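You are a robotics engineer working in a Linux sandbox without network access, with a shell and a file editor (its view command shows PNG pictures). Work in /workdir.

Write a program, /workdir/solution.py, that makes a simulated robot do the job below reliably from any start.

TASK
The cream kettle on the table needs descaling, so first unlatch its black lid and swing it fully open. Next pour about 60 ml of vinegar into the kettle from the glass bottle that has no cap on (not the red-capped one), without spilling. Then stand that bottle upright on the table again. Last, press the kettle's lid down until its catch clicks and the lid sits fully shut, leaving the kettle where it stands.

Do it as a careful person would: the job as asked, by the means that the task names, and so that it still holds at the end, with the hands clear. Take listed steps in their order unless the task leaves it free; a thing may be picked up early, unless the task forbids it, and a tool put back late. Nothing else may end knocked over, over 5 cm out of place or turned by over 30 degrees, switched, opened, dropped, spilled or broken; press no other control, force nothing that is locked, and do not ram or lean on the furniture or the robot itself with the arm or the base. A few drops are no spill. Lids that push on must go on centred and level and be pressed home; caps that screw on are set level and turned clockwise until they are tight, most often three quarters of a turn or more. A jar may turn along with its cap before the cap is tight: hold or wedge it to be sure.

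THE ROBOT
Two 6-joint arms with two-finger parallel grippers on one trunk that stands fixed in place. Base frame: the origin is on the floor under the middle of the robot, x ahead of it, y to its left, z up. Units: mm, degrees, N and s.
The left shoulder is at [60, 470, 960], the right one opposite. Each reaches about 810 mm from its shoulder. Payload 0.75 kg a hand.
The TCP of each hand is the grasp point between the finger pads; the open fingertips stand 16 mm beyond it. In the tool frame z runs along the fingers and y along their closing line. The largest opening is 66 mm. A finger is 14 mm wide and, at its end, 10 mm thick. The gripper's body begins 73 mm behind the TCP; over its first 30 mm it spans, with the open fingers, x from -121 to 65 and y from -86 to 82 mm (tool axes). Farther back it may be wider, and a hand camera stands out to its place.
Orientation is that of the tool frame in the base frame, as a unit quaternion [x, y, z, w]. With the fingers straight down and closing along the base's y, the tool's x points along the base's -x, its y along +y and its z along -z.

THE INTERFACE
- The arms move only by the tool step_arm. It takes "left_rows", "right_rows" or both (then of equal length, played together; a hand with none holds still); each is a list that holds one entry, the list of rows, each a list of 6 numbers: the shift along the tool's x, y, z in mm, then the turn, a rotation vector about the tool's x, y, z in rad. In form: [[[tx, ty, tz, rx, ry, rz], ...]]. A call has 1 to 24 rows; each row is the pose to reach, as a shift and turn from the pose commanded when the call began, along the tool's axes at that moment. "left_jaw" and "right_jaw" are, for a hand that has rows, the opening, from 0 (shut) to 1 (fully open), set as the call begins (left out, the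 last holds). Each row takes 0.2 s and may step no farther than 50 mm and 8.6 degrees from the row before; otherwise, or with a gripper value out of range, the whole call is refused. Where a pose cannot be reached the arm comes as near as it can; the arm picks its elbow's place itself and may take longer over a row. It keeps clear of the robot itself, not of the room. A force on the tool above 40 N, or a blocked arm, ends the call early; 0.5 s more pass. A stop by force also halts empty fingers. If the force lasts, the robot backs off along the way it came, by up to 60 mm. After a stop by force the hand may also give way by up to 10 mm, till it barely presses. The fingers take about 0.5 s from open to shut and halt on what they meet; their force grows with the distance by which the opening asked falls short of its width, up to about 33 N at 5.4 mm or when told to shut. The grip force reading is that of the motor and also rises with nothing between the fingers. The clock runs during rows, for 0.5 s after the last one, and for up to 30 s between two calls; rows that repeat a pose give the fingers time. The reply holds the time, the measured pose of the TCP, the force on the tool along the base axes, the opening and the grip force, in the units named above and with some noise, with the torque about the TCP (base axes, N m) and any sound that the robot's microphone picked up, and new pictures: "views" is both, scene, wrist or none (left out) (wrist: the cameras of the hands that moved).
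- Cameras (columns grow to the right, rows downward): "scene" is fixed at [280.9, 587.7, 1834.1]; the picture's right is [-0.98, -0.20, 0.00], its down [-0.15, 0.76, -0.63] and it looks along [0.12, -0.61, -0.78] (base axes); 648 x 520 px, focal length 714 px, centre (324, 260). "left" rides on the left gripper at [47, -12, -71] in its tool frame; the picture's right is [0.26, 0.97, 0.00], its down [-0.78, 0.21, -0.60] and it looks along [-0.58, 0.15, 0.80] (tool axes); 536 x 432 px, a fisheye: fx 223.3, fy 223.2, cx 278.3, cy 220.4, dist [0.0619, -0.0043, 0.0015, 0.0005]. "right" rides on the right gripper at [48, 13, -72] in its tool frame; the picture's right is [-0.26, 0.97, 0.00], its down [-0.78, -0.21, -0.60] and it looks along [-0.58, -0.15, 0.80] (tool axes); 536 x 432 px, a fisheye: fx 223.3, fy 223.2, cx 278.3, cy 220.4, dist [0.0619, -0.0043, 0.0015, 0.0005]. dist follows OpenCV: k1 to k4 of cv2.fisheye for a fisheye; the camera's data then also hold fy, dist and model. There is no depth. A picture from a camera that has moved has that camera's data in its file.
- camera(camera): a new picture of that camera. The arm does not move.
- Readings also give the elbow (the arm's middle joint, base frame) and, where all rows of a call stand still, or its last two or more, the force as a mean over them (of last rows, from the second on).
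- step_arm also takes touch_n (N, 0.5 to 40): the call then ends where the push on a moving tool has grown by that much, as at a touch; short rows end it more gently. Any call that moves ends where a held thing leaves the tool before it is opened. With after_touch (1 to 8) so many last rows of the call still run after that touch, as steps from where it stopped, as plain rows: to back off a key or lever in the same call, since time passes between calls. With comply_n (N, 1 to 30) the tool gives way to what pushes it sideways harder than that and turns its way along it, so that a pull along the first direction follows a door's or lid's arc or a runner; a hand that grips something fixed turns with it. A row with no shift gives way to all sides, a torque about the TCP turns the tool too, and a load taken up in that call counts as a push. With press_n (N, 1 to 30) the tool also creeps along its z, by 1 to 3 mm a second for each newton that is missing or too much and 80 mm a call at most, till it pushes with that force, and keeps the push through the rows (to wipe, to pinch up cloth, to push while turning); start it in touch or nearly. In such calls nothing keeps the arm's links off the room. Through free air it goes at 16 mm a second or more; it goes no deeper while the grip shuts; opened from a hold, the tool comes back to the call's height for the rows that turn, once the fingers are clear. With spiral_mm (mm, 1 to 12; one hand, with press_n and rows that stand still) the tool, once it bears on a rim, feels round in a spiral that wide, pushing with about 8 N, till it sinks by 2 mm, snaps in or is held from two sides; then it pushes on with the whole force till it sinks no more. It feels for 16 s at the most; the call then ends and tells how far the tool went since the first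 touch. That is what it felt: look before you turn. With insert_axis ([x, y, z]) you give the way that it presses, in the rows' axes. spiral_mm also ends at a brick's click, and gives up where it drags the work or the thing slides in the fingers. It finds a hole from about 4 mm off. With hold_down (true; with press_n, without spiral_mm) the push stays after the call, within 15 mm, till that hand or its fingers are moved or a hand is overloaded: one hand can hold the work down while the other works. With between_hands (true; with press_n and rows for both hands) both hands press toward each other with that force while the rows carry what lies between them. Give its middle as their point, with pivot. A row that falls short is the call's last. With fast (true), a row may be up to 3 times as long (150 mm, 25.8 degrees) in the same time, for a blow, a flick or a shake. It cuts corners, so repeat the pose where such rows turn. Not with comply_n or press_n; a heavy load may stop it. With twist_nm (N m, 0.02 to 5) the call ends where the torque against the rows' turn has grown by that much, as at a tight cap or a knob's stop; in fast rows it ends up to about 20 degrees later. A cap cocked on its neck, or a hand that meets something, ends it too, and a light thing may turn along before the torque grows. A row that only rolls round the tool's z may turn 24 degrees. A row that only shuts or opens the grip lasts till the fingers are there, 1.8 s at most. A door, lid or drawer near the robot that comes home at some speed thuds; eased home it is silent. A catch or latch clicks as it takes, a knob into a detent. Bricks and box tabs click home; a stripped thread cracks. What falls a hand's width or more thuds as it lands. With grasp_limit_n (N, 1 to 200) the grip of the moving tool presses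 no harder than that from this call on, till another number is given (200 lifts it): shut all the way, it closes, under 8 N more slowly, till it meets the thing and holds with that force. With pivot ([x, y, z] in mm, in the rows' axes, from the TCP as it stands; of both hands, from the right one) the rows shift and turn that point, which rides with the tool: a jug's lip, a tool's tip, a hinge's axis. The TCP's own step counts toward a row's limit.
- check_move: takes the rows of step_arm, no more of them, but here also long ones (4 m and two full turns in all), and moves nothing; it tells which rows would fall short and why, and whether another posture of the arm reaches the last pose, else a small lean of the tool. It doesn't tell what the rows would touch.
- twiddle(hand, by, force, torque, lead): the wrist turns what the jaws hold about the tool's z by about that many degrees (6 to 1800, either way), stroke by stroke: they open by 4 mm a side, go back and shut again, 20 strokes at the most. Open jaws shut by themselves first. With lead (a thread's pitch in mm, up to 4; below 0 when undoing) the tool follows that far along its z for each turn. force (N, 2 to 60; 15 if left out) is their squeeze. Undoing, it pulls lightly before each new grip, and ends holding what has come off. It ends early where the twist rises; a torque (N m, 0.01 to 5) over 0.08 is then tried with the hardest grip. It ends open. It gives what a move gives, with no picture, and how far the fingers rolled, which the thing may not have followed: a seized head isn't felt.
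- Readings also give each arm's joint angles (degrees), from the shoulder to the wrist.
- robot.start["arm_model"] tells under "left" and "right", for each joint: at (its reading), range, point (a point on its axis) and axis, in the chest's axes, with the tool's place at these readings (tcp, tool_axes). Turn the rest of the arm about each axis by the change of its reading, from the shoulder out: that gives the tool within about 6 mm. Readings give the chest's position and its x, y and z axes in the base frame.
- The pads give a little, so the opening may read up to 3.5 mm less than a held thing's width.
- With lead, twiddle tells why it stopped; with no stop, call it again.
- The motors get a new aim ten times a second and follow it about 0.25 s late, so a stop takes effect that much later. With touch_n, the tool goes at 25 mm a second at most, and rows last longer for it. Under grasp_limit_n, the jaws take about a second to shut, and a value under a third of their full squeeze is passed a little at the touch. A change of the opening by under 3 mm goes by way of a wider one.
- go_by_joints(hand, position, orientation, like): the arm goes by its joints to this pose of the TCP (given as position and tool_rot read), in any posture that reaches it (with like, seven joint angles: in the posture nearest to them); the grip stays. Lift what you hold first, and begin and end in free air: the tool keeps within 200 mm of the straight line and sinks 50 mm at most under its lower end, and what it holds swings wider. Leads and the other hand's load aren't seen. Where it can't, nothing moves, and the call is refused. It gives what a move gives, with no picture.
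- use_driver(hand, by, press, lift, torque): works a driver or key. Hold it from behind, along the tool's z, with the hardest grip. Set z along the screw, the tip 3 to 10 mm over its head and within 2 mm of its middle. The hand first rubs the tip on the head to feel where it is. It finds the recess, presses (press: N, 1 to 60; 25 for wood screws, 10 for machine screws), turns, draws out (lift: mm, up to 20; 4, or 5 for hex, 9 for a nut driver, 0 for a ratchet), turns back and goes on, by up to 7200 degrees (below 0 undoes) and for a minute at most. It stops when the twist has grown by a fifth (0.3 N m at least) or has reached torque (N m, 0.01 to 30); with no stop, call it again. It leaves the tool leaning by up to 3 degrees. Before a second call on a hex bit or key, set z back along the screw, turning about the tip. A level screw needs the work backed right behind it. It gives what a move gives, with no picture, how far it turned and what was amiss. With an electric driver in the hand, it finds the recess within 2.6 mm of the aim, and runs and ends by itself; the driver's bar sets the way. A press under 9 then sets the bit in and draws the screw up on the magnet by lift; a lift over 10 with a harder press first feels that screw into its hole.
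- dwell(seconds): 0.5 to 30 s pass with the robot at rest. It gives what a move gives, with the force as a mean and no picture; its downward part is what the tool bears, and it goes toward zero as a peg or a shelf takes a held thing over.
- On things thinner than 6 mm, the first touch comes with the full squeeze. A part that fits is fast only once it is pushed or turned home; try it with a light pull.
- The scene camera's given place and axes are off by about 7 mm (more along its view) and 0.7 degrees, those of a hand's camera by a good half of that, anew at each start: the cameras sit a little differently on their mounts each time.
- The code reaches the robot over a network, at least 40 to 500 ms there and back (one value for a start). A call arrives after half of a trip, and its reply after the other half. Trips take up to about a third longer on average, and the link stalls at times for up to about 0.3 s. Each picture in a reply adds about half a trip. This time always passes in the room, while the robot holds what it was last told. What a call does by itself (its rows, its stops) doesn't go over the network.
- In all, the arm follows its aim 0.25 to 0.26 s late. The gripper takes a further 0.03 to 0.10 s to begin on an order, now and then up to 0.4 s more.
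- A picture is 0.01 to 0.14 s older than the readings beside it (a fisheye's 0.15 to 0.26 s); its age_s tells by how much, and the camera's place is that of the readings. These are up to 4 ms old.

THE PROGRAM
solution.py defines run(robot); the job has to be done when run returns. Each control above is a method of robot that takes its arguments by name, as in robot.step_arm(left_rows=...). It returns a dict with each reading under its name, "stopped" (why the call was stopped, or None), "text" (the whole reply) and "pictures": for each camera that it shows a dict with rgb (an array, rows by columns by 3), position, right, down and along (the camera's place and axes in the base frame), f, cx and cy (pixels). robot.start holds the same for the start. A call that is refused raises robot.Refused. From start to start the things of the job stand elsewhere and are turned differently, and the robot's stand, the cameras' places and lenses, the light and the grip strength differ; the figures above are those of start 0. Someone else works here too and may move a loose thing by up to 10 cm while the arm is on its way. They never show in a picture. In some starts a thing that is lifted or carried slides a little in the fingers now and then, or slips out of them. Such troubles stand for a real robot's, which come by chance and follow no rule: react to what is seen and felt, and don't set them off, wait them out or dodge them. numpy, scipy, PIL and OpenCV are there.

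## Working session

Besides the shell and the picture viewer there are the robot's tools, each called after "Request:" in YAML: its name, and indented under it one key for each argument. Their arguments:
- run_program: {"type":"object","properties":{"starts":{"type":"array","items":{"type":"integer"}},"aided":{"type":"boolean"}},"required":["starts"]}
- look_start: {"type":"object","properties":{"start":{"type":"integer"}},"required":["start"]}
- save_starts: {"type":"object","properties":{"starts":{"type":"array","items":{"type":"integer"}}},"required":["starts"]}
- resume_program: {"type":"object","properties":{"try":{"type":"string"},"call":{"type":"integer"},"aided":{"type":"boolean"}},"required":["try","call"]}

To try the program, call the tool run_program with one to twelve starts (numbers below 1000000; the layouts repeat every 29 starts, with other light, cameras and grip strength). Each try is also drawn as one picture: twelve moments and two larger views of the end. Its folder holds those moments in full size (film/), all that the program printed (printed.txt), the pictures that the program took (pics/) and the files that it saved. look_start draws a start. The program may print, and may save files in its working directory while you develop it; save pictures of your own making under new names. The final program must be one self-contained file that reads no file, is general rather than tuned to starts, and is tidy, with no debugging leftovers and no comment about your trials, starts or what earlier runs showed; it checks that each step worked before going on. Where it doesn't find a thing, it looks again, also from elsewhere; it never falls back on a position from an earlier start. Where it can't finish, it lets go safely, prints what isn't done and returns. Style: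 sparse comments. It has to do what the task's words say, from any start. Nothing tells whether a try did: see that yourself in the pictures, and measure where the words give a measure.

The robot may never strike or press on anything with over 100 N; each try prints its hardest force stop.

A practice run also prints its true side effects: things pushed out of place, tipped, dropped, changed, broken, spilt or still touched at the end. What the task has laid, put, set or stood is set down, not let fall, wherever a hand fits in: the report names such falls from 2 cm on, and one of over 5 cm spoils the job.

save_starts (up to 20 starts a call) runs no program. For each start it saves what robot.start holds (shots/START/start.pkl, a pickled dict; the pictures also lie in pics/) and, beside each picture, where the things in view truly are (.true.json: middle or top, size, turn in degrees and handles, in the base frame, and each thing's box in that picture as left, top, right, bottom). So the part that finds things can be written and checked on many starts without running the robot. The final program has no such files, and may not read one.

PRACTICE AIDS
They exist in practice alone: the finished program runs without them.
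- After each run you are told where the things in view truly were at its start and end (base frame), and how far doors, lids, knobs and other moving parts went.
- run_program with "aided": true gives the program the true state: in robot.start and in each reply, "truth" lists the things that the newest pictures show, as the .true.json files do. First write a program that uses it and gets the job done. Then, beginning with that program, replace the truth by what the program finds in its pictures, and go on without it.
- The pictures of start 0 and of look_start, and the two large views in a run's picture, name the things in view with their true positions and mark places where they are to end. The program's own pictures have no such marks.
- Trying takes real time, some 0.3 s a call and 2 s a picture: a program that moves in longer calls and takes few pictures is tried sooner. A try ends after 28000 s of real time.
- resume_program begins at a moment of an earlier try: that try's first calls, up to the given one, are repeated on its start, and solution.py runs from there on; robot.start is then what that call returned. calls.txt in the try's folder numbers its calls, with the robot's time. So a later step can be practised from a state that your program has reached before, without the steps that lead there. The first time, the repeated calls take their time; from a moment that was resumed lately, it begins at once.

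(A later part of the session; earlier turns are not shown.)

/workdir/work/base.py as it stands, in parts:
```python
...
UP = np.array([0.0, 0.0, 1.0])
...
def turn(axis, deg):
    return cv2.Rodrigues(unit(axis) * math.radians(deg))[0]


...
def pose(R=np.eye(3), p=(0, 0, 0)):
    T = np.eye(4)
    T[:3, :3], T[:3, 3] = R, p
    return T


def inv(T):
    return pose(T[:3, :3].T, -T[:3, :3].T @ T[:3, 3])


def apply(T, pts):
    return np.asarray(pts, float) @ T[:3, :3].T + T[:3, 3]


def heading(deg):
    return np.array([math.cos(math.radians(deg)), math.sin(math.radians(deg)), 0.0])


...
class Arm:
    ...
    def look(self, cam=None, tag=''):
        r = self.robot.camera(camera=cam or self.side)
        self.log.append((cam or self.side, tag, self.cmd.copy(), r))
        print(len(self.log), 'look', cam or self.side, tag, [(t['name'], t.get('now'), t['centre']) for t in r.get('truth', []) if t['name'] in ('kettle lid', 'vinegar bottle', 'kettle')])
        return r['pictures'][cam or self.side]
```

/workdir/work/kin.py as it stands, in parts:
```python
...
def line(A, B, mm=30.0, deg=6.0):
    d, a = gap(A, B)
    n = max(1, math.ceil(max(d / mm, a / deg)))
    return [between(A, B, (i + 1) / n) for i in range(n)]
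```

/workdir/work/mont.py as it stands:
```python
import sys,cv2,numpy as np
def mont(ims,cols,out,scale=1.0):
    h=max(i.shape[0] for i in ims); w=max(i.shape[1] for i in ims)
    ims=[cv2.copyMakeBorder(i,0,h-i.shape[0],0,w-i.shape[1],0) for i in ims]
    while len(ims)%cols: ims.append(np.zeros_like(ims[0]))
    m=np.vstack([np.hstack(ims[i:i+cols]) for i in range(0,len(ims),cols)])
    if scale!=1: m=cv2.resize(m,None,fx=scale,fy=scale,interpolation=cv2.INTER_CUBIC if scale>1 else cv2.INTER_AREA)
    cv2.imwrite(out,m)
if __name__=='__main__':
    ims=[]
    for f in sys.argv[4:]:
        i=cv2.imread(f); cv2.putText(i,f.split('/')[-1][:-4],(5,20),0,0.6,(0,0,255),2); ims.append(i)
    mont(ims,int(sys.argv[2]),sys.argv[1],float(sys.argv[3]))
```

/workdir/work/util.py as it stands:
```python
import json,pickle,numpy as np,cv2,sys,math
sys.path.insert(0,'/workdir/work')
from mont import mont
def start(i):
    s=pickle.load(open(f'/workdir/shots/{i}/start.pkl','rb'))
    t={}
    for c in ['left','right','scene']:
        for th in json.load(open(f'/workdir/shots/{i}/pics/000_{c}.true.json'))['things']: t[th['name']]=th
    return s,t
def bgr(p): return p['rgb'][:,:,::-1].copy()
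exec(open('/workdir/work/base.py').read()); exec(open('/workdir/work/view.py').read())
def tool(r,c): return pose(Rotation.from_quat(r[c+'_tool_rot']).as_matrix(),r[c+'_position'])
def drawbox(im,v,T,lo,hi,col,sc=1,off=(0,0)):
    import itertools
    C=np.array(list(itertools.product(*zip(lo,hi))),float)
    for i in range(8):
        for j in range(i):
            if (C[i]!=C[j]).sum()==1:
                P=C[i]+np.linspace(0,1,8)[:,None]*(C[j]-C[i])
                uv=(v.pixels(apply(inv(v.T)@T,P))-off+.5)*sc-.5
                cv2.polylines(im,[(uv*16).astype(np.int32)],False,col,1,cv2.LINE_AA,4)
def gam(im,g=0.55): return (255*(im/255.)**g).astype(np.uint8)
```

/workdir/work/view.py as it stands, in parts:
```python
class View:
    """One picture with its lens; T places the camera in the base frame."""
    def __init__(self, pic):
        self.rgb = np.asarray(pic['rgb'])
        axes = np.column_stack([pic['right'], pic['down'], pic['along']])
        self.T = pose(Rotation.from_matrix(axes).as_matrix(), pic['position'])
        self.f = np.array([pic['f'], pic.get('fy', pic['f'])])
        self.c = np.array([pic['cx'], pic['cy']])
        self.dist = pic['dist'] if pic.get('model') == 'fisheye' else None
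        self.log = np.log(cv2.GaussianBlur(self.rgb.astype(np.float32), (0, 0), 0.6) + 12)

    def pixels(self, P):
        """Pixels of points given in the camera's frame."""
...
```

View /workdir/work/v.png

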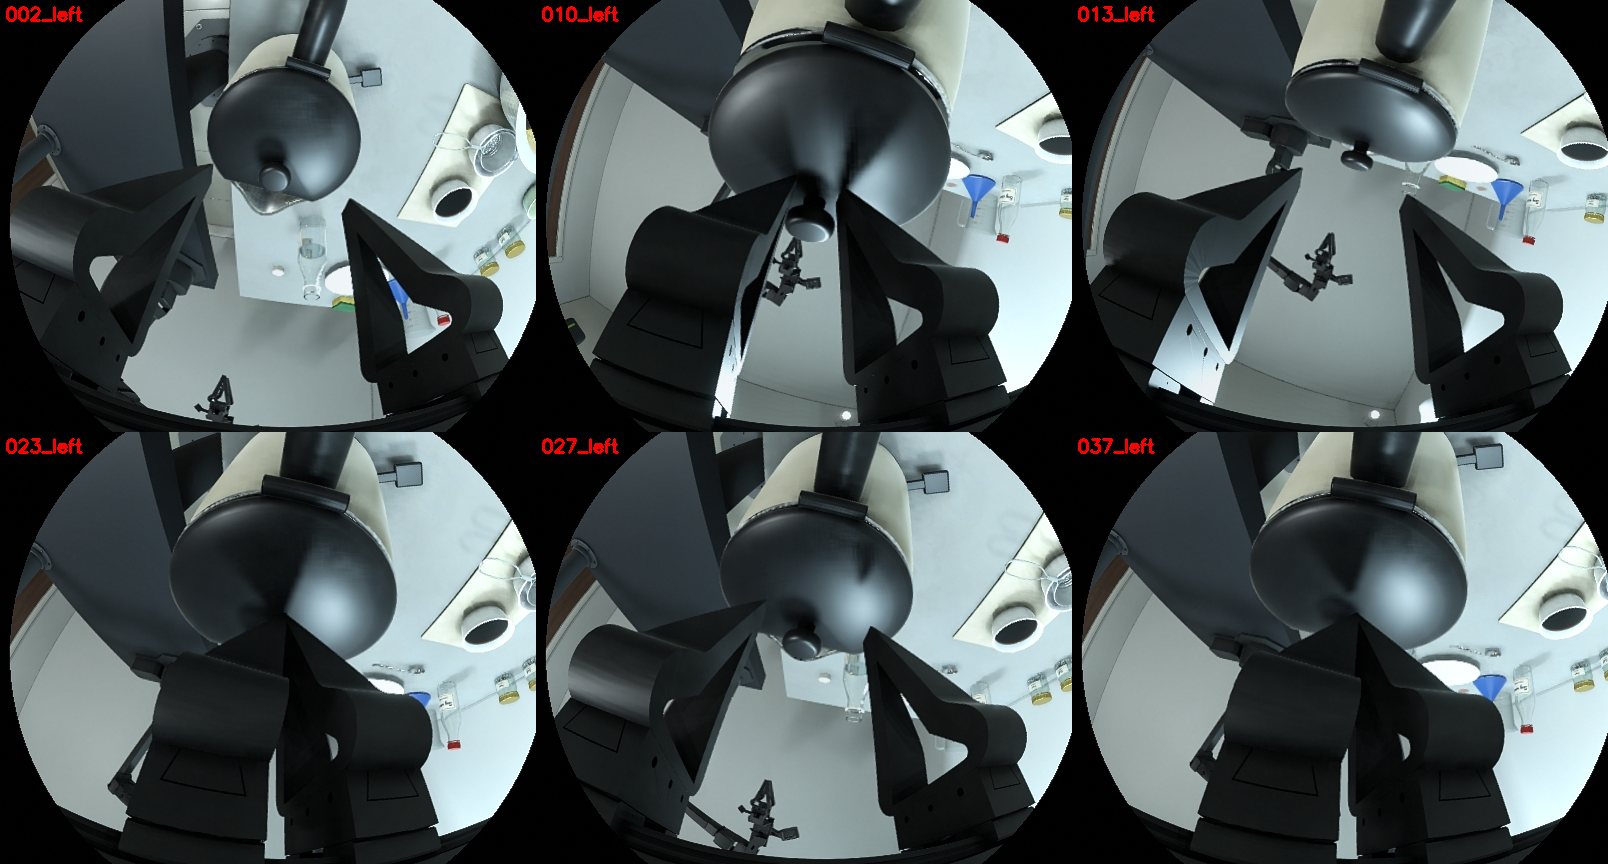

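```bash
cd /workdir; cat > work/edge.py <<'E'

def norm(v):
    return v / np.maximum(np.linalg.norm(v, axis=-1, keepdims=True), 1e-9)


def edges(P, along, bright, signed=True, weight=1.0, part=0):
    """Rows of outline points: place, tangent, the way to the brighter side, whether that is known, weight."""
    P = np.atleast_2d(P)
    rest = [np.broadcast_to(v, (len(P), n)) for v, n in ((along, 3), (bright, 3), (float(signed), 1), (weight, 1), (part, 1))]
    return np.hstack([P, *rest])


def moved(T, E):
    return np.hstack([apply(T, E[:, :3]), E[:, 3:6] @ T[:3, :3].T, E[:, 6:9] @ T[:3, :3].T, E[:, 9:]])


def spaced(points, n):
    """n points along a polyline, with their tangents."""
    points = np.asarray(points, float)
    s = np.r_[0, np.cumsum(np.linalg.norm(np.diff(points, axis=0), axis=1))]
    at = lambda t: np.column_stack([np.interp(t, s, c) for c in points.T])
    t, h = (np.arange(n) + 0.5) / n * s[-1], s[-1] / n / 2
    return at(t), norm(at(t + h) - at(t - h))


def circle(r, z, n, lo=0.0, hi=360.0):
    """Points, tangents and outward directions of a level arc."""
    a = np.radians(lo + (np.arange(n) + 0.5) / n * (hi - lo))
    out = np.column_stack([np.cos(a), np.sin(a), 0 * a])
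    return out * r + UP * z, np.cross(UP, out), out


def flanks(profile, n, eye, **kw):
    """Both sides of a surface of revolution, given as (z, r) pairs, as seen from the eye."""
    zr, t = spaced(profile, n)
    z, r, nr, nz = zr[:, 0], zr[:, 1], t[:, 0], -t[:, 1]
    c = (r - nz * (eye[2] - z) / np.maximum(nr, 1e-6)) / max(math.hypot(eye[0], eye[1]), 1e-6)
    parts = []
    for s in (-1, 1):
        a = math.atan2(eye[1], eye[0]) + s * np.arccos(np.clip(c, -1, 1))
        out = np.column_stack([np.cos(a), np.sin(a), 0 * a])
        P, N = out * r[:, None] + UP * z[:, None], out * nr[:, None] + UP * nz[:, None]
        E = edges(P, norm(np.cross(N, eye - P)), N, **kw)
        E[:, 10] *= np.abs(c) < 0.98
        parts.append(E)
    return np.vstack(parts)


def tube(C, along, radius, eye, sides=(-1, 1), **kw):
    to_eye = eye - C
    flat = to_eye - along * np.sum(to_eye * along, 1, keepdims=True)
    k = np.minimum(radius / np.linalg.norm(flat, axis=1, keepdims=True), 0.99)
    parts = []
    for s in sides:
        N = s * norm(np.cross(along, to_eye)) * np.sqrt(1 - k * k) + norm(flat) * k
        E = edges(C + radius * N, along, N, **kw)
        E[:, 10] *= np.linalg.norm(flat, axis=1) > 0.35 * np.linalg.norm(to_eye, axis=1)
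        parts.append(E)
    return np.vstack(parts)


def in_picture(view, E):
    """Pixels and unit normals (to the brighter side) of an outline given in the camera's frame."""
    uv = view.pixels(E[:, :3])
    t = norm(view.pixels(E[:, :3] + 0.5 * E[:, 3:6]) - uv)
    n = np.column_stack([t[:, 1], -t[:, 0]])
    side = np.sum((view.pixels(E[:, :3] + 0.5 * E[:, 6:9]) - uv) * n, 1)
    return uv, n * np.where(side < 0, -1, 1)[:, None]


def sample(image, uv):
    uv = uv.astype(np.float32)
    return cv2.remap(image, uv[..., 0], uv[..., 1], cv2.INTER_LINEAR, borderMode=cv2.BORDER_REPLICATE)


def nearest_edges(view, E, reach, contrast):
    """For each outline point: where the likeliest edge lies along its normal, and how clear it is."""
    uv, n = in_picture(view, E)
    s = np.arange(-reach - 1.5, reach + 1.6, 0.5)
    t = np.column_stack([-n[:, 1], n[:, 0]])
    across = uv[:, None] + s[:, None] * n[:, None]
    prof = sum(sample(view.smooth, across + k * t[:, None]) for k in (-1.2, 0, 1.2)) / 3
    step = prof[:, 4:] - prof[:, :-4]
    raw = np.where(E[:, 9:10] > 0, step.mean(2), np.sqrt((step ** 2).mean(2)))
    clear = np.clip(raw / ((prof[:, 4:] + prof[:, :-4]).mean(2) / 2 + 30) / contrast, 0, None)[:, 1:-1]
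    clear = clear / np.sqrt(1 + clear ** 2)
    a, b, c = raw[:, :-2], raw[:, 1:-1], raw[:, 2:]
    where = s[3:-3] + 0.25 * np.clip((a - c) / np.minimum(a - 2 * b + c, -1e-6), -1, 1)
    merit = ((b >= a) & (b > c)) * clear ** 2 * np.exp(-1.5 * (where / reach) ** 2)
    k, rows = merit.argmax(1), np.arange(len(E))
    return uv + where[rows, k, None] * n, n, (merit[rows, k] > 0) * clear[rows, k] ** 2
E
python3 - <<'E'
s=open('/workdir/work/view.py').read()
s=s.replace("self.log = np.log(cv2.GaussianBlur(self.rgb.astype(np.float32), (0, 0), 0.6) + 12)","self.smooth = cv2.GaussianBlur(self.rgb.astype(np.float32), (0, 0), 0.6)")
open('/workdir/work/view.py','w').write(s)
E
cat >> work/util.py <<'E'
for f in ('kin','solid','edge'): exec(open(f'/workdir/work/{f}.py').read())
def kpose(t):
    c=t['kettle lid']['centre']; pv=np.array(t['kettle lid']['pivot'],float); k=np.array(t['kettle']['centre'],float)
    h=heading(t['kettle']['yaw']); p=((pv-58*h)+(k-28*h))/2
    return pose(turn(UP,t['kettle']['yaw']),[p[0],p[1],820])
def nudge(x): return pose(cv2.Rodrigues(np.radians(x[3:6]))[0],x[:3])
def overlay(v,Ec,sc=3,crop=True,g=0.7,im=None,size=None):
    uv,n=in_picture(v,Ec); ok=Ec[:,10]>0; uv,n=uv[ok],n[ok]
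    im=gam(v.rgb[:,:,::-1],g)
    lo=np.array([0,0])
    if crop:
        lo=np.maximum(uv.min(0)-12,0).astype(int); hi=np.minimum(uv.max(0)+12,im.shape[1::-1]).astype(int); im=im[lo[1]:hi[1],lo[0]:hi[0]]
    if size: sc=size/max(im.shape[:2])
    im=cv2.resize(im,None,fx=sc,fy=sc,interpolation=cv2.INTER_CUBIC)
    for p,m,sg in zip((uv-lo+.5)*sc-.5,n,Ec[ok,9]):
        t=np.array([-m[1],m[0]])*2.2
        cv2.line(im,tuple(((p-t)*16).astype(int)),tuple(((p+t)*16).astype(int)),(0,0,255) if sg else (0,255,0),1,cv2.LINE_AA,4)
    return im
E
cat > work/cal_f.py <<'E'
import sys; sys.path.insert(0,'/workdir/work')
from util import *
from scipy.optimize import least_squares
MOUNT={s:pose(Rotation.from_matrix(np.array([[.256*k,-.7758,-.5769],[.9667,.2054*k,.1526*k],[0,-.5967,.8025]])).as_matrix(),[48.2,-12.7*k,-72.5]) for s,k in (('left',1),('right',-1))}
# segments: near finger (camera side) and far finger; each end (x, out, z)
def fing(p,side,op=66):
    k=1 if side=='left' else -1
    parts=[]
    for s,D in ((-k,p[4:6]),(k,p[6:8])):
        f=lambda x,z,y=0:[x,s*(op/2+y),z]
        tip=p[0]
        A,B=f(p[1],tip),f(p[2],tip)
        segs=[(B,f(p[3],-48),[-1,0,0],14,0),(A,B,[0,-s*.3,1],3,1)]
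        segs+=[(f(p[1]+D[1],tip),f(D[0],-30),[1,s*.3,.3],12,2 if s==k else 3)]
        if s==k: segs+=[(f(p[8],-2),f(p[9],-45),[1,0,0],0,4),(f(p[10],-20),f(p[11],-30),[-1,0,0],0,5)]
        for a,b,br,n,pt in segs:
            if n: P,t=spaced([a,b],n); parts.append(edges(P,t,br,part=pt))
    P,t=spaced([[p[12],-45*k,-73],[p[12],45*k,-73]],14); parts.append(edges(P,t,[0,0,1],part=6))
    return np.vstack(parts)
p=np.array([19,4.5,-5,-18,22,0,19,0,0,0,0,0,-24.])
S=np.array([4,4,4,.4,.4,.4])/1.7
data=[]
for i in range(40):
    s,t=start(i)
    for c in ('left','right'): data.append([View(s['pictures'][c]),c,np.zeros(6)])
def solve(v,c,x,reach):
    E=fing(p,c); q,n,w=nearest_edges(v,moved(inv(MOUNT[c]@nudge(x)),E),reach,0.6)
    f=lambda x:np.r_[np.sqrt(w)*np.sum((v.pixels(apply(inv(MOUNT[c]@nudge(x)),E[:,:3]))-q)*n,1),x/S*0.7]
    return least_squares(f,x,loss='soft_l1',f_scale=max(reach/6,.5),max_nfev=8).x,(q,n,w)
free=[0,1,2,3,4,5,6,7,12]
for it,reach in enumerate((24,20,14,10,6,4,3,3,3,3)):
    H=np.eye(len(free))*1e-3; g=np.zeros(len(free)); rs=[]
    for d in data:
        v,c,x=d; x,(q,n,w)=solve(v,c,x,reach); d[2]=x
        def res(p,x): return np.r_[np.sum((v.pixels(apply(inv(MOUNT[c]@nudge(x)),fing(p,c)[:,:3]))-q)*n,1),x/S*0.7]
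        r=res(p,x); W=np.r_[w/(1+(r[:-6]/max(reach/4,.7))**2),np.ones(6)]
        Jp=np.column_stack([(res(p+np.eye(len(p))[j]*.01,x)-r)/.01 for j in free]); Jx=np.column_stack([(res(p,x+np.eye(6)[j]*.01)-r)/.01 for j in range(6)])
        A=np.diag(W); M=A-A@Jx@np.linalg.solve(Jx.T@A@Jx,Jx.T@A)
        H+=Jp.T@M@Jp; g+=Jp.T@M@r; rs.append(np.sqrt((W[:-6]*r[:-6]**2).sum()/W[:-6].sum()))
    p[free]-=np.linalg.solve(H,g); print(reach,p.round(2),np.median(rs).round(2),np.max(rs).round(2))
X_=np.array([d[2] for d in data]); print(X_[::2].mean(0).round(2),X_[1::2].mean(0).round(2),X_.std(0).round(2))
mont([overlay(v,moved(inv(MOUNT[c]@nudge(x)),fing(p,c)),crop=False,sc=1.5) for v,c,x in data[:4]],2,'/workdir/work/v.png')
E
python3 work/cal_f.py
```

```text
24 [ 16.8    0.29  -1.46 -12.58  24.65   7.58  23.32   8.23   0.     0.     0.     0.   -20.42] 1.78 3.84
20 [ 16.04  28.12  -1.53 -12.48  24.3  -20.18  23.06 -19.58   0.     0.     0.     0.   -11.81] 1.1 2.16
14 [ 15.98  19.42  -1.75 -12.45  24.35 -11.48  23.08 -10.94   0.     0.     0.     0.    -5.24] 0.88 1.7
10 [ 15.82  10.47  -1.78 -12.49  24.36  -2.45  23.09  -1.94   0.     0.     0.     0.     0.69] 0.79 1.56
6 [ 15.79  33.49  -1.76 -12.54  24.42 -25.41  23.15 -24.88   0.     0.     0.     0.     3.86] 0.62 0.9
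4 [ 15.81  30.52  -1.71 -12.61  24.51 -22.4   23.16 -21.88   0.     0.     0.     0.     6.56] 0.51 0.76
3 [ 15.79  21.37  -1.64 -12.69  24.58 -13.23  23.19 -12.68   0.     0.     0.     0.     8.79] 0.43 0.67
3 [ 15.82  18.97  -1.6  -12.74  24.62 -10.82  23.23 -10.25   0.     0.     0.     0.    10.34] 0.4 0.62
3 [ 15.78  20.21  -1.59 -12.77  24.65 -12.04  23.25 -11.46   0.     0.     0.     0.    11.03] 0.4 0.59
3 [ 15.8   21.21  -1.57 -12.8   24.66 -13.03  23.26 -12.45   0.     0.     0.     0.    11.63] 0.41 0.59
[ 1.9   1.   -1.54  0.3  -0.66 -0.65] [-1.83  0.67  0.78  0.21  1.02  0.67] [2.75 1.23 4.55 0.51 1.   0.74]
```

View /workdir/work/v.png

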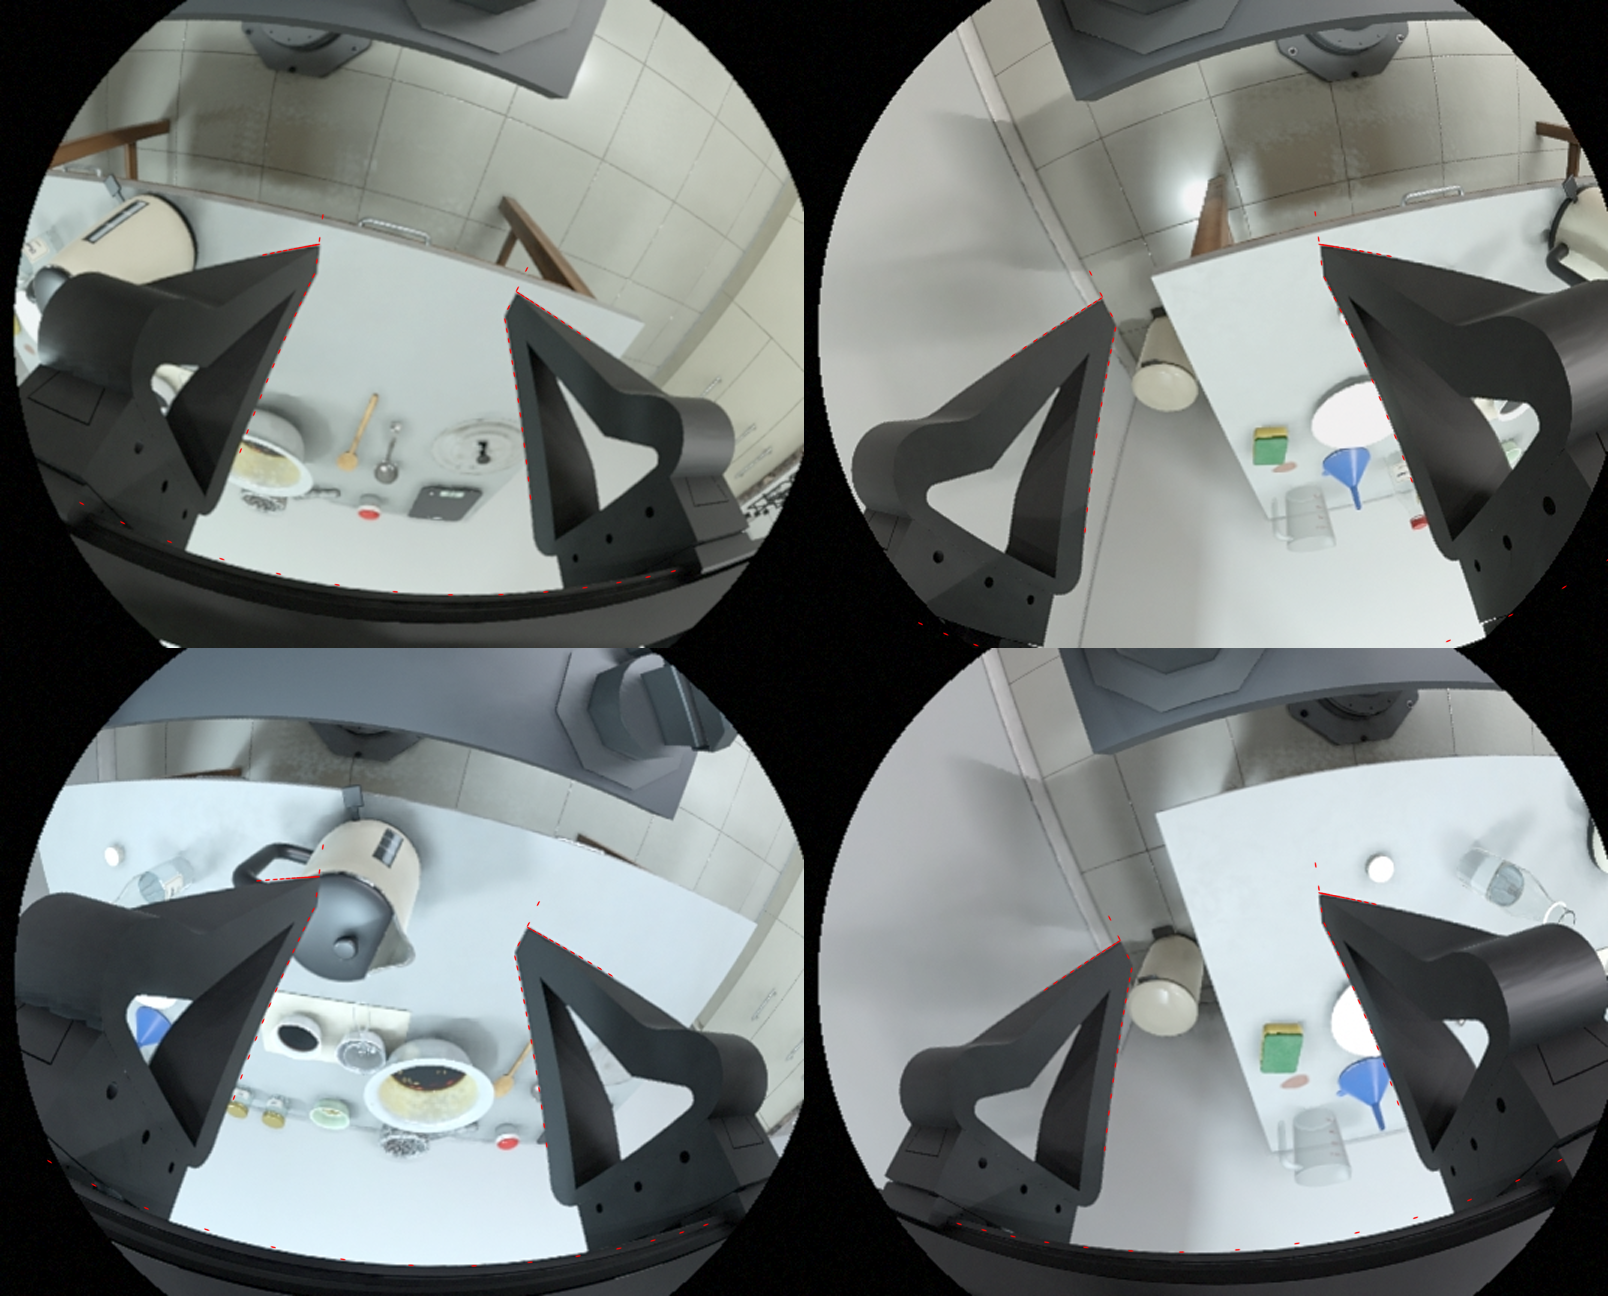

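```bash
cd /workdir; python3 - <<'E'
s=open('work/cal_f.py').read()
a=s.index('def fing'); b=s.index('S=np.array')
s=s[:a]+'''def fing(p,side,op=66):
    k=1 if side=='left' else -1
    parts=[]
    for s in (-k,k):
        f=lambda x,z,y=0:[x,s*(op/2+y),z]
        A,B=f(p[1],p[0]),f(p[2],p[0])
        segs=[(B,f(p[3],-48),[-1,0,0],16,0),(A,B,[0,-s*.3,1],3,1)]
        segs+=[(f(p[1]+p[8],p[0]),f(p[4],-30,p[5]*0),[1,0,.3],12,2)] if s==k else [(f(p[1],p[0],p[7]),f(p[4],-30,p[6]),[1,s*.5,.5],12,3)]
        if s==k: segs+=[(f(p[9],-38,12),f(p[10],-50,12),[1,0,0],0,4),(f(-2,p[11]),f(14,p[12]),[0,0,1],5,5)]
        for a,b,br,n,pt in segs:
            if n: P,t=spaced([a,b],n); parts.append(edges(P,t,br,part=pt))
    return np.vstack(parts)
p=np.array([15.8,8.2,-1.6,-12.8,23.2,0,1,0,0,0,0,-52,-52.])
'''+s[b:]
s=s.replace("free=[0,1,2,3,4,5,6,7,12]","free=[0,1,2,3,4,6,7,11,12]").replace("/1.7\n","/1.5\n")
open('work/cal_f.py','w').write(s)
E
python3 work/cal_f.py
```

```text
24 [ 18.35   8.34  -1.75 -12.93  23.75   0.     2.44  -0.77   0.     0.     0.   -55.72 -56.6 ] 2.18 3.45
20 [ 17.34   9.23  -1.22 -12.05  24.24   0.     3.09  -1.77   0.     0.     0.   -57.11 -57.27] 0.72 2.14
14 [ 17.35   8.71  -1.8  -12.65  23.71   0.     3.15  -1.73   0.     0.     0.   -56.88 -57.2 ] 0.56 1.7
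10 [ 17.29   8.72  -1.82 -12.67  23.71   0.     3.09  -1.74   0.     0.     0.   -56.87 -57.2 ] 0.46 1.38
6 [ 17.33   8.73  -1.81 -12.69  23.73   0.     3.13  -1.75   0.     0.     0.   -56.96 -57.11] 0.37 0.74
4 [ 17.24   8.74  -1.8  -12.68  23.69   0.     3.18  -1.79   0.     0.     0.   -57.13 -57.19] 0.31 0.63
3 [ 17.21   8.73  -1.8  -12.71  23.65   0.     3.25  -1.84   0.     0.     0.   -57.24 -57.25] 0.29 0.56
3 [ 17.09   8.72  -1.8  -12.7   23.6    0.     3.26  -1.85   0.     0.     0.   -57.38 -57.38] 0.3 0.56
3 [ 17.11   8.72  -1.79 -12.71  23.6    0.     3.26  -1.85   0.     0.     0.   -57.37 -57.36] 0.3 0.56
3 [ 17.09   8.72  -1.8  -12.71  23.6    0.     3.27  -1.85   0.     0.     0.   -57.39 -57.39] 0.3 0.56
[ 2.13  0.56 -0.92  0.37 -0.86 -0.87] [-2.1   0.32  1.29  0.29  1.2   0.8 ] [2.84 1.35 4.4  0.41 1.13 0.9 ]
```

View /workdir/work/v.png

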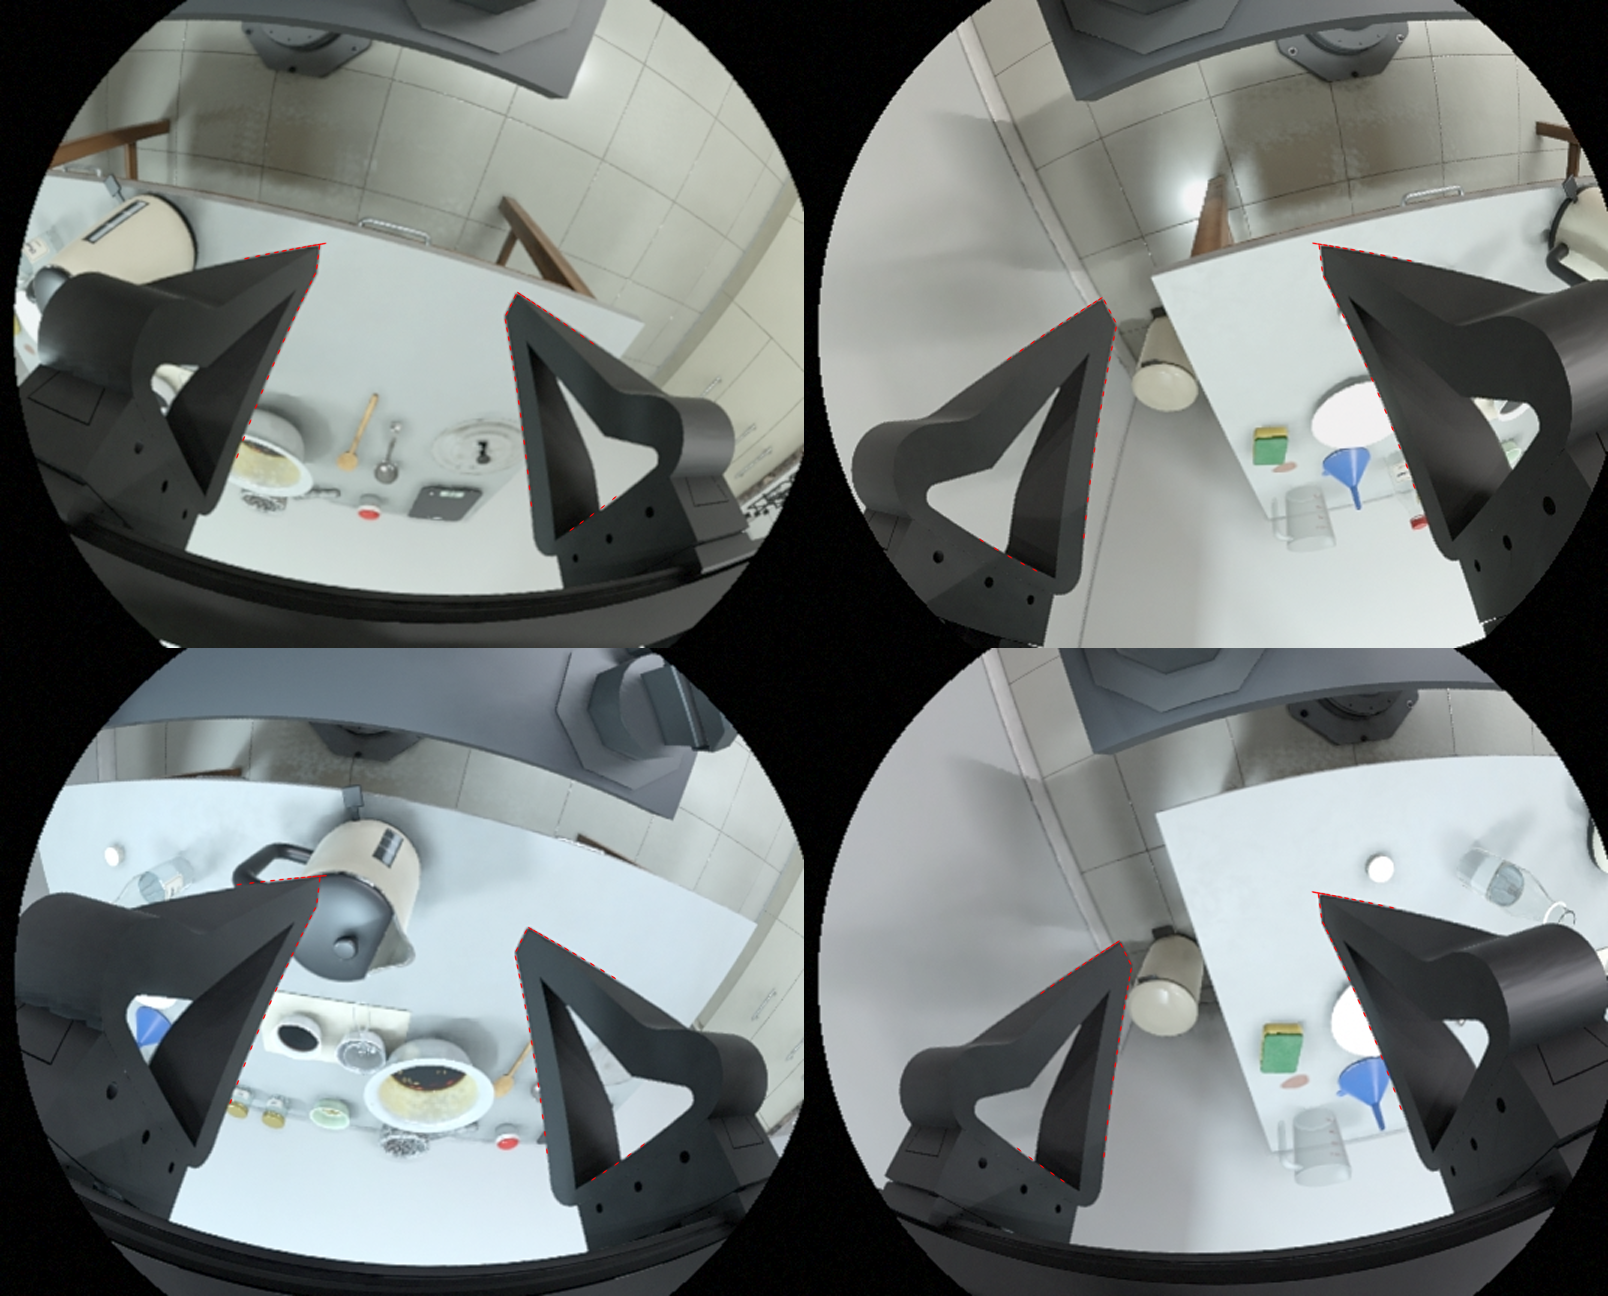

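```bash
cd /workdir; cat > work/cal_f2.py <<'E'
import sys; sys.path.insert(0,'/workdir/work')
from util import *
from scipy.optimize import least_squares
MOUNT={s:pose(Rotation.from_matrix(np.array([[.256*k,-.7758,-.5769],[.9667,.2054*k,.1526*k],[0,-.5967,.8025]])).as_matrix(),[48.2,-12.7*k,-72.5]) for s,k in (('left',1),('right',-1))}
names='tip xa xb xc xd dy1 dy0 hz toe'.split()
def fing(P_,side,op):
    k=1 if side=='left' else -1
    parts=[]
    for s in (-k,k):
        p=P_[:9] if s>0 else P_[9:]
        f=lambda x,z,y=0:[x,s*(op/2+y+p[8]*(16-z)/64),z]
        A,B=f(p[1],p[0]),f(p[2],p[0])
        segs=[(B,f(p[3],-48),[-1,-s*.5,0],16,0),(A,B,[0,-s*.3,1],3,1)]
        segs+=[(A,f(p[4],-30),[1,0,.3],12,2)] if s==k else [(f(p[1],p[0],p[6]),f(p[4],-30,p[5]),[1,s*.5,.5],12,3)]
        if s==k: segs+=[(f(2,p[7]),f(16,p[7]),[0,0,1],5,5)]
        for a,b,br,n,pt in segs:
            P,t=spaced([a,b],n); parts.append(edges(P,t,br,part=pt))
    return np.vstack(parts)
p=np.array([17,8.7,-1.8,-12.7,23.6,3,0,-57,0.]*2)
S=np.array([3,2,4,.4,.4,.4,1.0])
data=[]
for i in range(40):
    s,t=start(i)
    for c in ('left','right'): data.append([[(View(s['pictures'][c]),66)],c,np.zeros(7)])
for run,i in (('004_start0',0),('005_start9',9)):
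    seen=set()
    for side,tag,cmd,r in pickle.load(open(f'/workdir/runs/{run}/log.pkl','rb')):
        if 'left_opening' in r: op=r['left_opening']
        elif side=='left' and 30<op<60 and tag=='open' and len(seen)<3: seen.add(op); data[2*i][0].append((View(r['pictures']['left']),op))
def px(v,c,x,P): return (v.pixels(apply(inv(MOUNT[c]@nudge(x)),P))-v.c)*(1+x[6]/100)+v.c
free=[j for j in range(18) if j%9!=6]
for it,reach in enumerate((24,16,10,6,4,3,3,3,3,3)):
    H=np.eye(len(free))*1e-2; g=np.zeros(len(free)); rs=[]
    for d in data:
        vs,c,x=d; obs=[]
        for v,op in vs:
            f0=v.f; v.f=f0*(1+x[6]/100); obs.append(nearest_edges(v,moved(inv(MOUNT[c]@nudge(x)),fing(p,c,op)),reach,0.6)); v.f=f0
        w=np.concatenate([o[2] for o in obs])
        def res(p,x,Es=None): return np.r_[np.concatenate([np.sum((px(v,c,x,(fing(p,c,op) if Es is None else Es[j])[:,:3])-o[0])*o[1],1) for j,((v,op),o) in enumerate(zip(vs,obs))]),x/S*0.5]
        Es=[fing(p,c,op) for v,op in vs]
        x=least_squares(lambda x:res(p,x,Es)*np.r_[np.sqrt(w),np.ones(7)],x,loss='soft_l1',f_scale=max(reach/6,.5),max_nfev=8).x; d[2]=x
        r=res(p,x); W=np.r_[w/(1+(r[:-7]/max(reach/4,.7))**2),np.ones(7)]
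        Jp=np.column_stack([(res(p+np.eye(len(p))[j]*.01,x)-r)/.01 for j in free]); Jx=np.column_stack([(res(p,x+np.eye(7)[j]*.01,Es)-r)/.01 for j in range(7)])
        A=np.diag(W); M=A-A@Jx@np.linalg.solve(Jx.T@A@Jx,Jx.T@A)
        H+=Jp.T@M@Jp; g+=Jp.T@M@r; rs.append(np.sqrt((W[:-7]*r[:-7]**2).sum()/W[:-7].sum()))
    if it>1: p[free]-=np.linalg.solve(H,g)
    print(reach,p.round(2),np.median(rs).round(2),np.max(rs).round(2))
X_=np.array([d[2] for d in data]); print(X_[::2].mean(0).round(2),X_[1::2].mean(0).round(2),X_.std(0).round(2))
print(X_[:12].round(1))
E
python3 work/cal_f2.py
```

```text
24 [ 17.    8.7  -1.8 -12.7  23.6   3.    0.  -57.    0.   17.    8.7  -1.8 -12.7  23.6   3.    0.  -57.    0. ] 0.77 2.68
16 [ 17.    8.7  -1.8 -12.7  23.6   3.    0.  -57.    0.   17.    8.7  -1.8 -12.7  23.6   3.    0.  -57.    0. ] 0.44 1.87
10 [ 16.63   8.57  -1.77 -23.04  22.31   4.36   0.   -55.37   5.41  16.48   8.79  -1.47 -22.41  22.25   5.33   0.   -55.68   5.14] 0.31 1.46
6 [ 16.33   8.54  -1.83 -23.28  22.11   4.47   0.   -55.96   5.56  15.65   8.93  -1.41 -23.22  21.96   5.36   0.   -56.27   5.77] 0.22 1.02
4 [ 16.51   8.54  -1.83 -23.02  22.18   4.56   0.   -55.83   5.4   15.76   8.94  -1.41 -22.92  22.05   5.31   0.   -56.14   5.56] 0.19 0.72
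3 [ 16.57   8.55  -1.81 -23.    22.21   4.6    0.   -55.78   5.37  15.78   8.97  -1.37 -22.91  22.09   5.36   0.   -56.09   5.57] 0.18 0.6
3 [ 16.52   8.58  -1.78 -22.94  22.23   4.62   0.   -55.82   5.37  15.76   8.99  -1.35 -22.88  22.11   5.35   0.   -56.11   5.56] 0.18 0.59
3 [ 16.51   8.59  -1.77 -22.91  22.24   4.61   0.   -55.83   5.36  15.78   8.99  -1.36 -22.89  22.11   5.36   0.   -56.1    5.56] 0.18 0.6
3 [ 16.5    8.59  -1.78 -22.91  22.24   4.62   0.   -55.83   5.36  15.78   8.98  -1.37 -22.88  22.11   5.36   0.   -56.1    5.56] 0.18 0.6
3 [ 16.5    8.6   -1.77 -22.91  22.24   4.62   0.   -55.83   5.36  15.79   8.98  -1.37 -22.89  22.11   5.36   0.   -56.09   5.56] 0.18 0.6
[-0.04  0.14 -1.4   0.04  0.12 -0.26 -0.12] [ 0.17 -0.03  0.62  0.01  0.03  0.16  0.02] [2.89 1.63 4.13 0.34 0.82 0.64 1.89]
[[ 0.9  0.7 -7.9  0.1 -0.1 -0.1 -1.4]
 [ 2.4 -1.9  2.6  0.3  0.1  0.4 -0.8]
 [-1.2  2.3 -3.4 -0.9  0.  -0.   0.7]
 [ 0.4  0.4 -6.2  0.  -0.3 -0.1 -2.4]
 [ 0.6  1.6 -2.4 -0.1 -0.   0.   0. ]
 [-1.7  0.5 -6.1 -0.1  0.2 -0.1 -1.5]
 [-2.2  1.  -2.1 -0.2  0.4  0.1  0.2]
 [ 4.4 -0.7 -0.9  0.2 -0.   0.2 -0.1]
 [-1.4  0.6  0.4 -0.   0.2 -0.5  0.9]
 [ 4.4 -1.1 -4.4  0.6 -0.1  0.2 -1.6]
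 [ 0.3  2.5 -4.   0.1 -0.  -0.1  0.1]
 [ 3.6 -4.3  2.5  0.2 -0.2  0.3 -3.9]]
```

```bash
cd /workdir; cat >> work/cal_f2.py <<'E'
pickle.dump((p,X_),open('/workdir/work/fing.pkl','wb'))
for j,d in enumerate(data):
    v=d[0][0][0]; g=v.smooth.mean(2)
    row=g[60:140]; l=[np.argmax(r>20) for r in row]; rr=[535-np.argmax(r[::-1]>20) for r in row]
    pts=np.array([[a,60+i] for i,a in enumerate(l)]+[[a,60+i] for i,a in enumerate(rr) if a<534])
    R=np.median(np.linalg.norm(pts-v.c,axis=1))
    if j<16 or rs[j]>.3 or np.abs(d[2][3:6]).max()>1: print(j//2,d[1],R.round(1),d[2].round(1),round(rs[j],2))
E
python3 work/cal_f2.py | tail -n +24
```

```text
0 left 269.6 [ 0.9  0.7 -7.9  0.1 -0.1 -0.1 -1.4] 0.16
0 right 269.3 [ 2.4 -1.9  2.6  0.3  0.1  0.4 -0.8] 0.16
1 left 269.6 [-1.2  2.3 -3.4 -0.9  0.  -0.   0.7] 0.23
1 right 269.7 [ 0.4  0.4 -6.2  0.  -0.3 -0.1 -2.4] 0.18
2 left 269.7 [ 0.6  1.6 -2.4 -0.1 -0.   0.   0. ] 0.16
2 right 269.7 [-1.7  0.5 -6.1 -0.1  0.2 -0.1 -1.5] 0.21
3 left 269.7 [-2.2  1.  -2.1 -0.2  0.4  0.1  0.2] 0.14
3 right 269.7 [ 4.4 -0.7 -0.9  0.2 -0.   0.2 -0.1] 0.15
4 left 270.0 [-1.4  0.6  0.4 -0.   0.2 -0.5  0.9] 0.18
4 right 269.7 [ 4.4 -1.1 -4.4  0.6 -0.1  0.2 -1.6] 0.2
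5 left 269.7 [ 0.3  2.5 -4.   0.1 -0.  -0.1  0.1] 0.16
5 right 269.2 [ 3.6 -4.3  2.5  0.2 -0.2  0.3 -3.9] 0.3
6 left 269.7 [-2.   2.4 -6.7 -0.3  0.5 -0.2  0.1] 0.18
6 right 269.2 [-2.7  0.2 -1.   0.3 -0.  -0.  -1. ] 0.18
7 left 269.3 [-3.8 -0.6  3.1 -0.1 -0.4 -0.4  0.6] 0.16
7 right 270.3 [-0.2  4.4 -2.7 -0.3  0.1  0.5  3.6] 0.37
9 left 269.2 [ 4.1  1.3 -7.9  1.8 -1.6  0.6  8.6] 0.5
13 left 269.6 [ 0.4 -3.2 -0.3  0.1  0.2  0.1 -2.6] 0.31
19 left 269.6 [ 6.9 -2.5  3.9 -0.1 -0.1  0.2 -2.3] 0.31
25 right 269.7 [ 4.8  0.7  4.7 -0.1 -0.1  0.3  4.2] 0.3
31 left 269.7 [-2.9  0.6  3.4 -0.1  0.1 -0.1  2. ] 0.3
35 left 269.3 [-10.3   1.7  -5.6   1.4   6.9  -5.    1.4] 0.6
35 right 270.1 [-2.6  1.5  5.2 -0.1  0.3  0.3  3.7] 0.31
36 left 269.5 [ 0.2  2.   6.2 -0.3 -0.7 -0.1  3.9] 0.37
38 right 269.8 [ 2.1  2.5  0.6 -0.1  0.  -0.   4. ] 0.31
```

```bash
cd /workdir; cat > work/cal_f3.py <<'E'
src=open('/workdir/work/cal_f2.py').read()
exec(src[:src.index('def px')])
p,X_=pickle.load(open('/workdir/work/fing.pkl','rb'))
# x: 6 pose, scale, cx, cy, gap, toe
def px(v,c,x,P):
    P=P.copy(); P[:,1]+=np.sign(P[:,1])*(x[9]/2+x[10]*(P[:,2]+73)/90)
    return (v.pixels(apply(inv(MOUNT[c]@nudge(x)),P))-v.c)*(1+x[6]/100)+v.c+x[7:9]
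for name,ex in (('none',[0,0,0,0,0]),('scale',[5,0,0,0,0]),('centre',[0,5,5,0,0]),('gap',[0,0,0,4,0]),('toe',[0,0,0,0,4]),('scale+gap',[5,0,0,4,0])):
    S=np.r_[3,2,4,.4,.4,.4,np.maximum(ex,1e-3)]; rs=[];xs=[]
    for j,(vs,c,_) in enumerate(data):
        if j in(18,70): continue
        x=X_[j]; v,op=vs[0]; E=fing(p,c,op); f0=v.f; v.f=f0*(1+x[6]/100); q,n,w=nearest_edges(v,moved(inv(MOUNT[c]@nudge(x)),E),3,0.6); v.f=f0
        o=least_squares(lambda x:np.r_[np.sqrt(w)*np.sum((px(v,c,x,E[:,:3])-q)*n,1),x/S*.3],np.r_[x[:6],0,0,0,0,0],loss='soft_l1',f_scale=.3)
        rs.append(np.sqrt(np.mean(np.minimum(o.fun[:-11]**2,.5)))); xs.append(o.x)
    print(name,np.mean(rs).round(3),np.std(xs,0).round(2),np.mean(xs,0).round(2))
vs,c,_=data[18]
for v,op in vs: print(op)
mont([overlay(v,moved(inv(MOUNT[c]@nudge(X_[18])),fing(p,c,op)),crop=False,sc=1.3) for v,op in vs[:2]],2,'/workdir/work/v.png')
E
python3 work/cal_f3.py
```

```text
none 0.199 [2.64 1.59 4.71 0.32 0.33 0.34 0.   0.   0.   0.   0.  ] [ 0.13  0.03 -0.4  -0.    0.02 -0.01 -0.   -0.    0.   -0.   -0.  ]
scale 0.156 [2.69 1.66 3.93 0.24 0.28 0.32 2.17 0.   0.   0.   0.  ] [ 0.15  0.01 -0.17 -0.02  0.01  0.01 -0.23 -0.    0.   -0.   -0.  ]
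centre 0.128 [2.54 1.27 4.73 0.6  1.05 0.34 0.   6.21 4.46 0.   0.  ] [-0.01  0.03 -0.43  0.06 -0.19 -0.02 -0.   -1.11 -0.3  -0.   -0.  ]
gap 0.151 [2.7  1.49 4.55 0.38 0.29 0.32 0.   0.   0.   0.46 0.  ] [ 0.15  0.07 -0.35  0.01  0.01  0.01  0.   -0.    0.   -0.06 -0.  ]
toe 0.179 [2.66 1.6  4.62 0.29 0.32 0.33 0.   0.   0.   0.   0.2 ] [ 0.14  0.03 -0.38 -0.01  0.01  0.   -0.   -0.    0.   -0.   -0.03]
scale+gap 0.15 [2.69 1.54 4.15 0.29 0.28 0.32 1.04 0.   0.   0.35 0.  ] [ 0.15  0.05 -0.3   0.    0.01  0.01 -0.04 -0.    0.   -0.05 -0.  ]
66
50.2
49.5
50.2
49.9
```

```bash
cd /workdir; cat >> work/cal_f3.py <<'E'
print('--')
for name,S in (('wide',np.r_[9,9,9,3,3,3,[1e-3]*5]),('wide+gap',np.r_[9,9,9,3,3,3,[1e-3]*3,4,1e-3]),('wide+scale',np.r_[9,9,9,3,3,3,5,[1e-3]*4]),('wide+centre',np.r_[9,9,9,3,3,3,1e-3,9,9,[1e-3]*2])):
    rs=[];xs=[]
    for j,(vs,c,_) in enumerate(data):
        if j in(18,70): continue
        x=X_[j]; v,op=vs[0]; E=fing(p,c,op); f0=v.f; v.f=f0*(1+x[6]/100); q,n,w=nearest_edges(v,moved(inv(MOUNT[c]@nudge(x)),E),3,0.6); v.f=f0
        o=least_squares(lambda x:np.r_[np.sqrt(w)*np.sum((px(v,c,x,E[:,:3])-q)*n,1),x/S*.3],np.r_[x[:6],0,0,0,0,0],loss='soft_l1',f_scale=.3)
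        rs.append(np.sqrt(np.mean(np.minimum(o.fun[:-11]**2,.5)))); xs.append(o.x)
    print(name,np.mean(rs).round(3),np.std(xs,0).round(2),np.mean(xs,0).round(2))
vs,c,_=data[18]; S=np.r_[3,2,4,.4,.4,.4,[1e-3]*3,4,1e-3]
for v,op in vs:
    x=np.r_[X_[18][:6],0,0,0,0,0]
    for reach in (16,8,4,3,3):
        E=fing(p,c,op); E2=E.copy(); E2[:,1]+=np.sign(E[:,1])*x[9]/2
        q,n,w=nearest_edges(v,moved(inv(MOUNT[c]@nudge(x)),E2),reach,0.6)
        o=least_squares(lambda x:np.r_[np.sqrt(w)*np.sum((px(v,c,x,E[:,:3])-q)*n,1),x/S*.3],x,loss='soft_l1',f_scale=.3); x=o.x
    print(op,x.round(1),np.sqrt(np.mean(np.minimum(o.fun[:-11]**2,.5))))
E
python3 work/cal_f3.py | sed -n '/--/,$p'
```

```text
--
wide 0.198 [2.69 1.57 4.71 0.34 0.4  0.35 0.   0.   0.   0.   0.  ] [ 0.12  0.02 -0.4  -0.01  0.02 -0.01 -0.   -0.   -0.   -0.   -0.  ]
wide+gap 0.15 [2.75 1.48 4.55 0.4  0.34 0.33 0.   0.   0.   0.47 0.  ] [ 0.15  0.07 -0.35  0.01  0.01  0.01  0.   -0.   -0.   -0.06 -0.  ]
wide+scale 0.156 [2.74 1.66 3.96 0.26 0.32 0.33 2.16 0.   0.   0.   0.  ] [ 0.15  0.01 -0.19 -0.02  0.01  0.01 -0.21 -0.    0.   -0.   -0.  ]
wide+centre 0.114 [2.48 1.2  4.73 1.05 1.44 0.34 0.   7.74 6.64 0.   0.  ] [-0.01  0.03 -0.46  0.11 -0.2  -0.02  0.   -1.12 -0.52  0.    0.  ]
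66 [-0.7 -1.2 -3.9 -0.   0.1 -0.7 -0.  -0.   0.  -0.7  0. ] 0.17235143016952886
50.2 [ 4.2 -0.2 -3.2  0.6 -1.8  0.6 -0.  -0.   0.   1.7  0. ] 0.2935652267751369
49.5 [-1.4  0.3 -3.5  0.8  0.3 -1.1 -0.  -0.   0.  -1.  -0. ] 0.18529796024332137
50.2 [-1.4 -0.  -3.5  0.6  0.4 -1.  -0.  -0.   0.  -1.2  0. ] 0.11876686438077533
49.9 [ 4.1  0.  -3.1  0.8 -1.7  0.8 -0.  -0.   0.   2.   0. ] 0.2678976908029672
```

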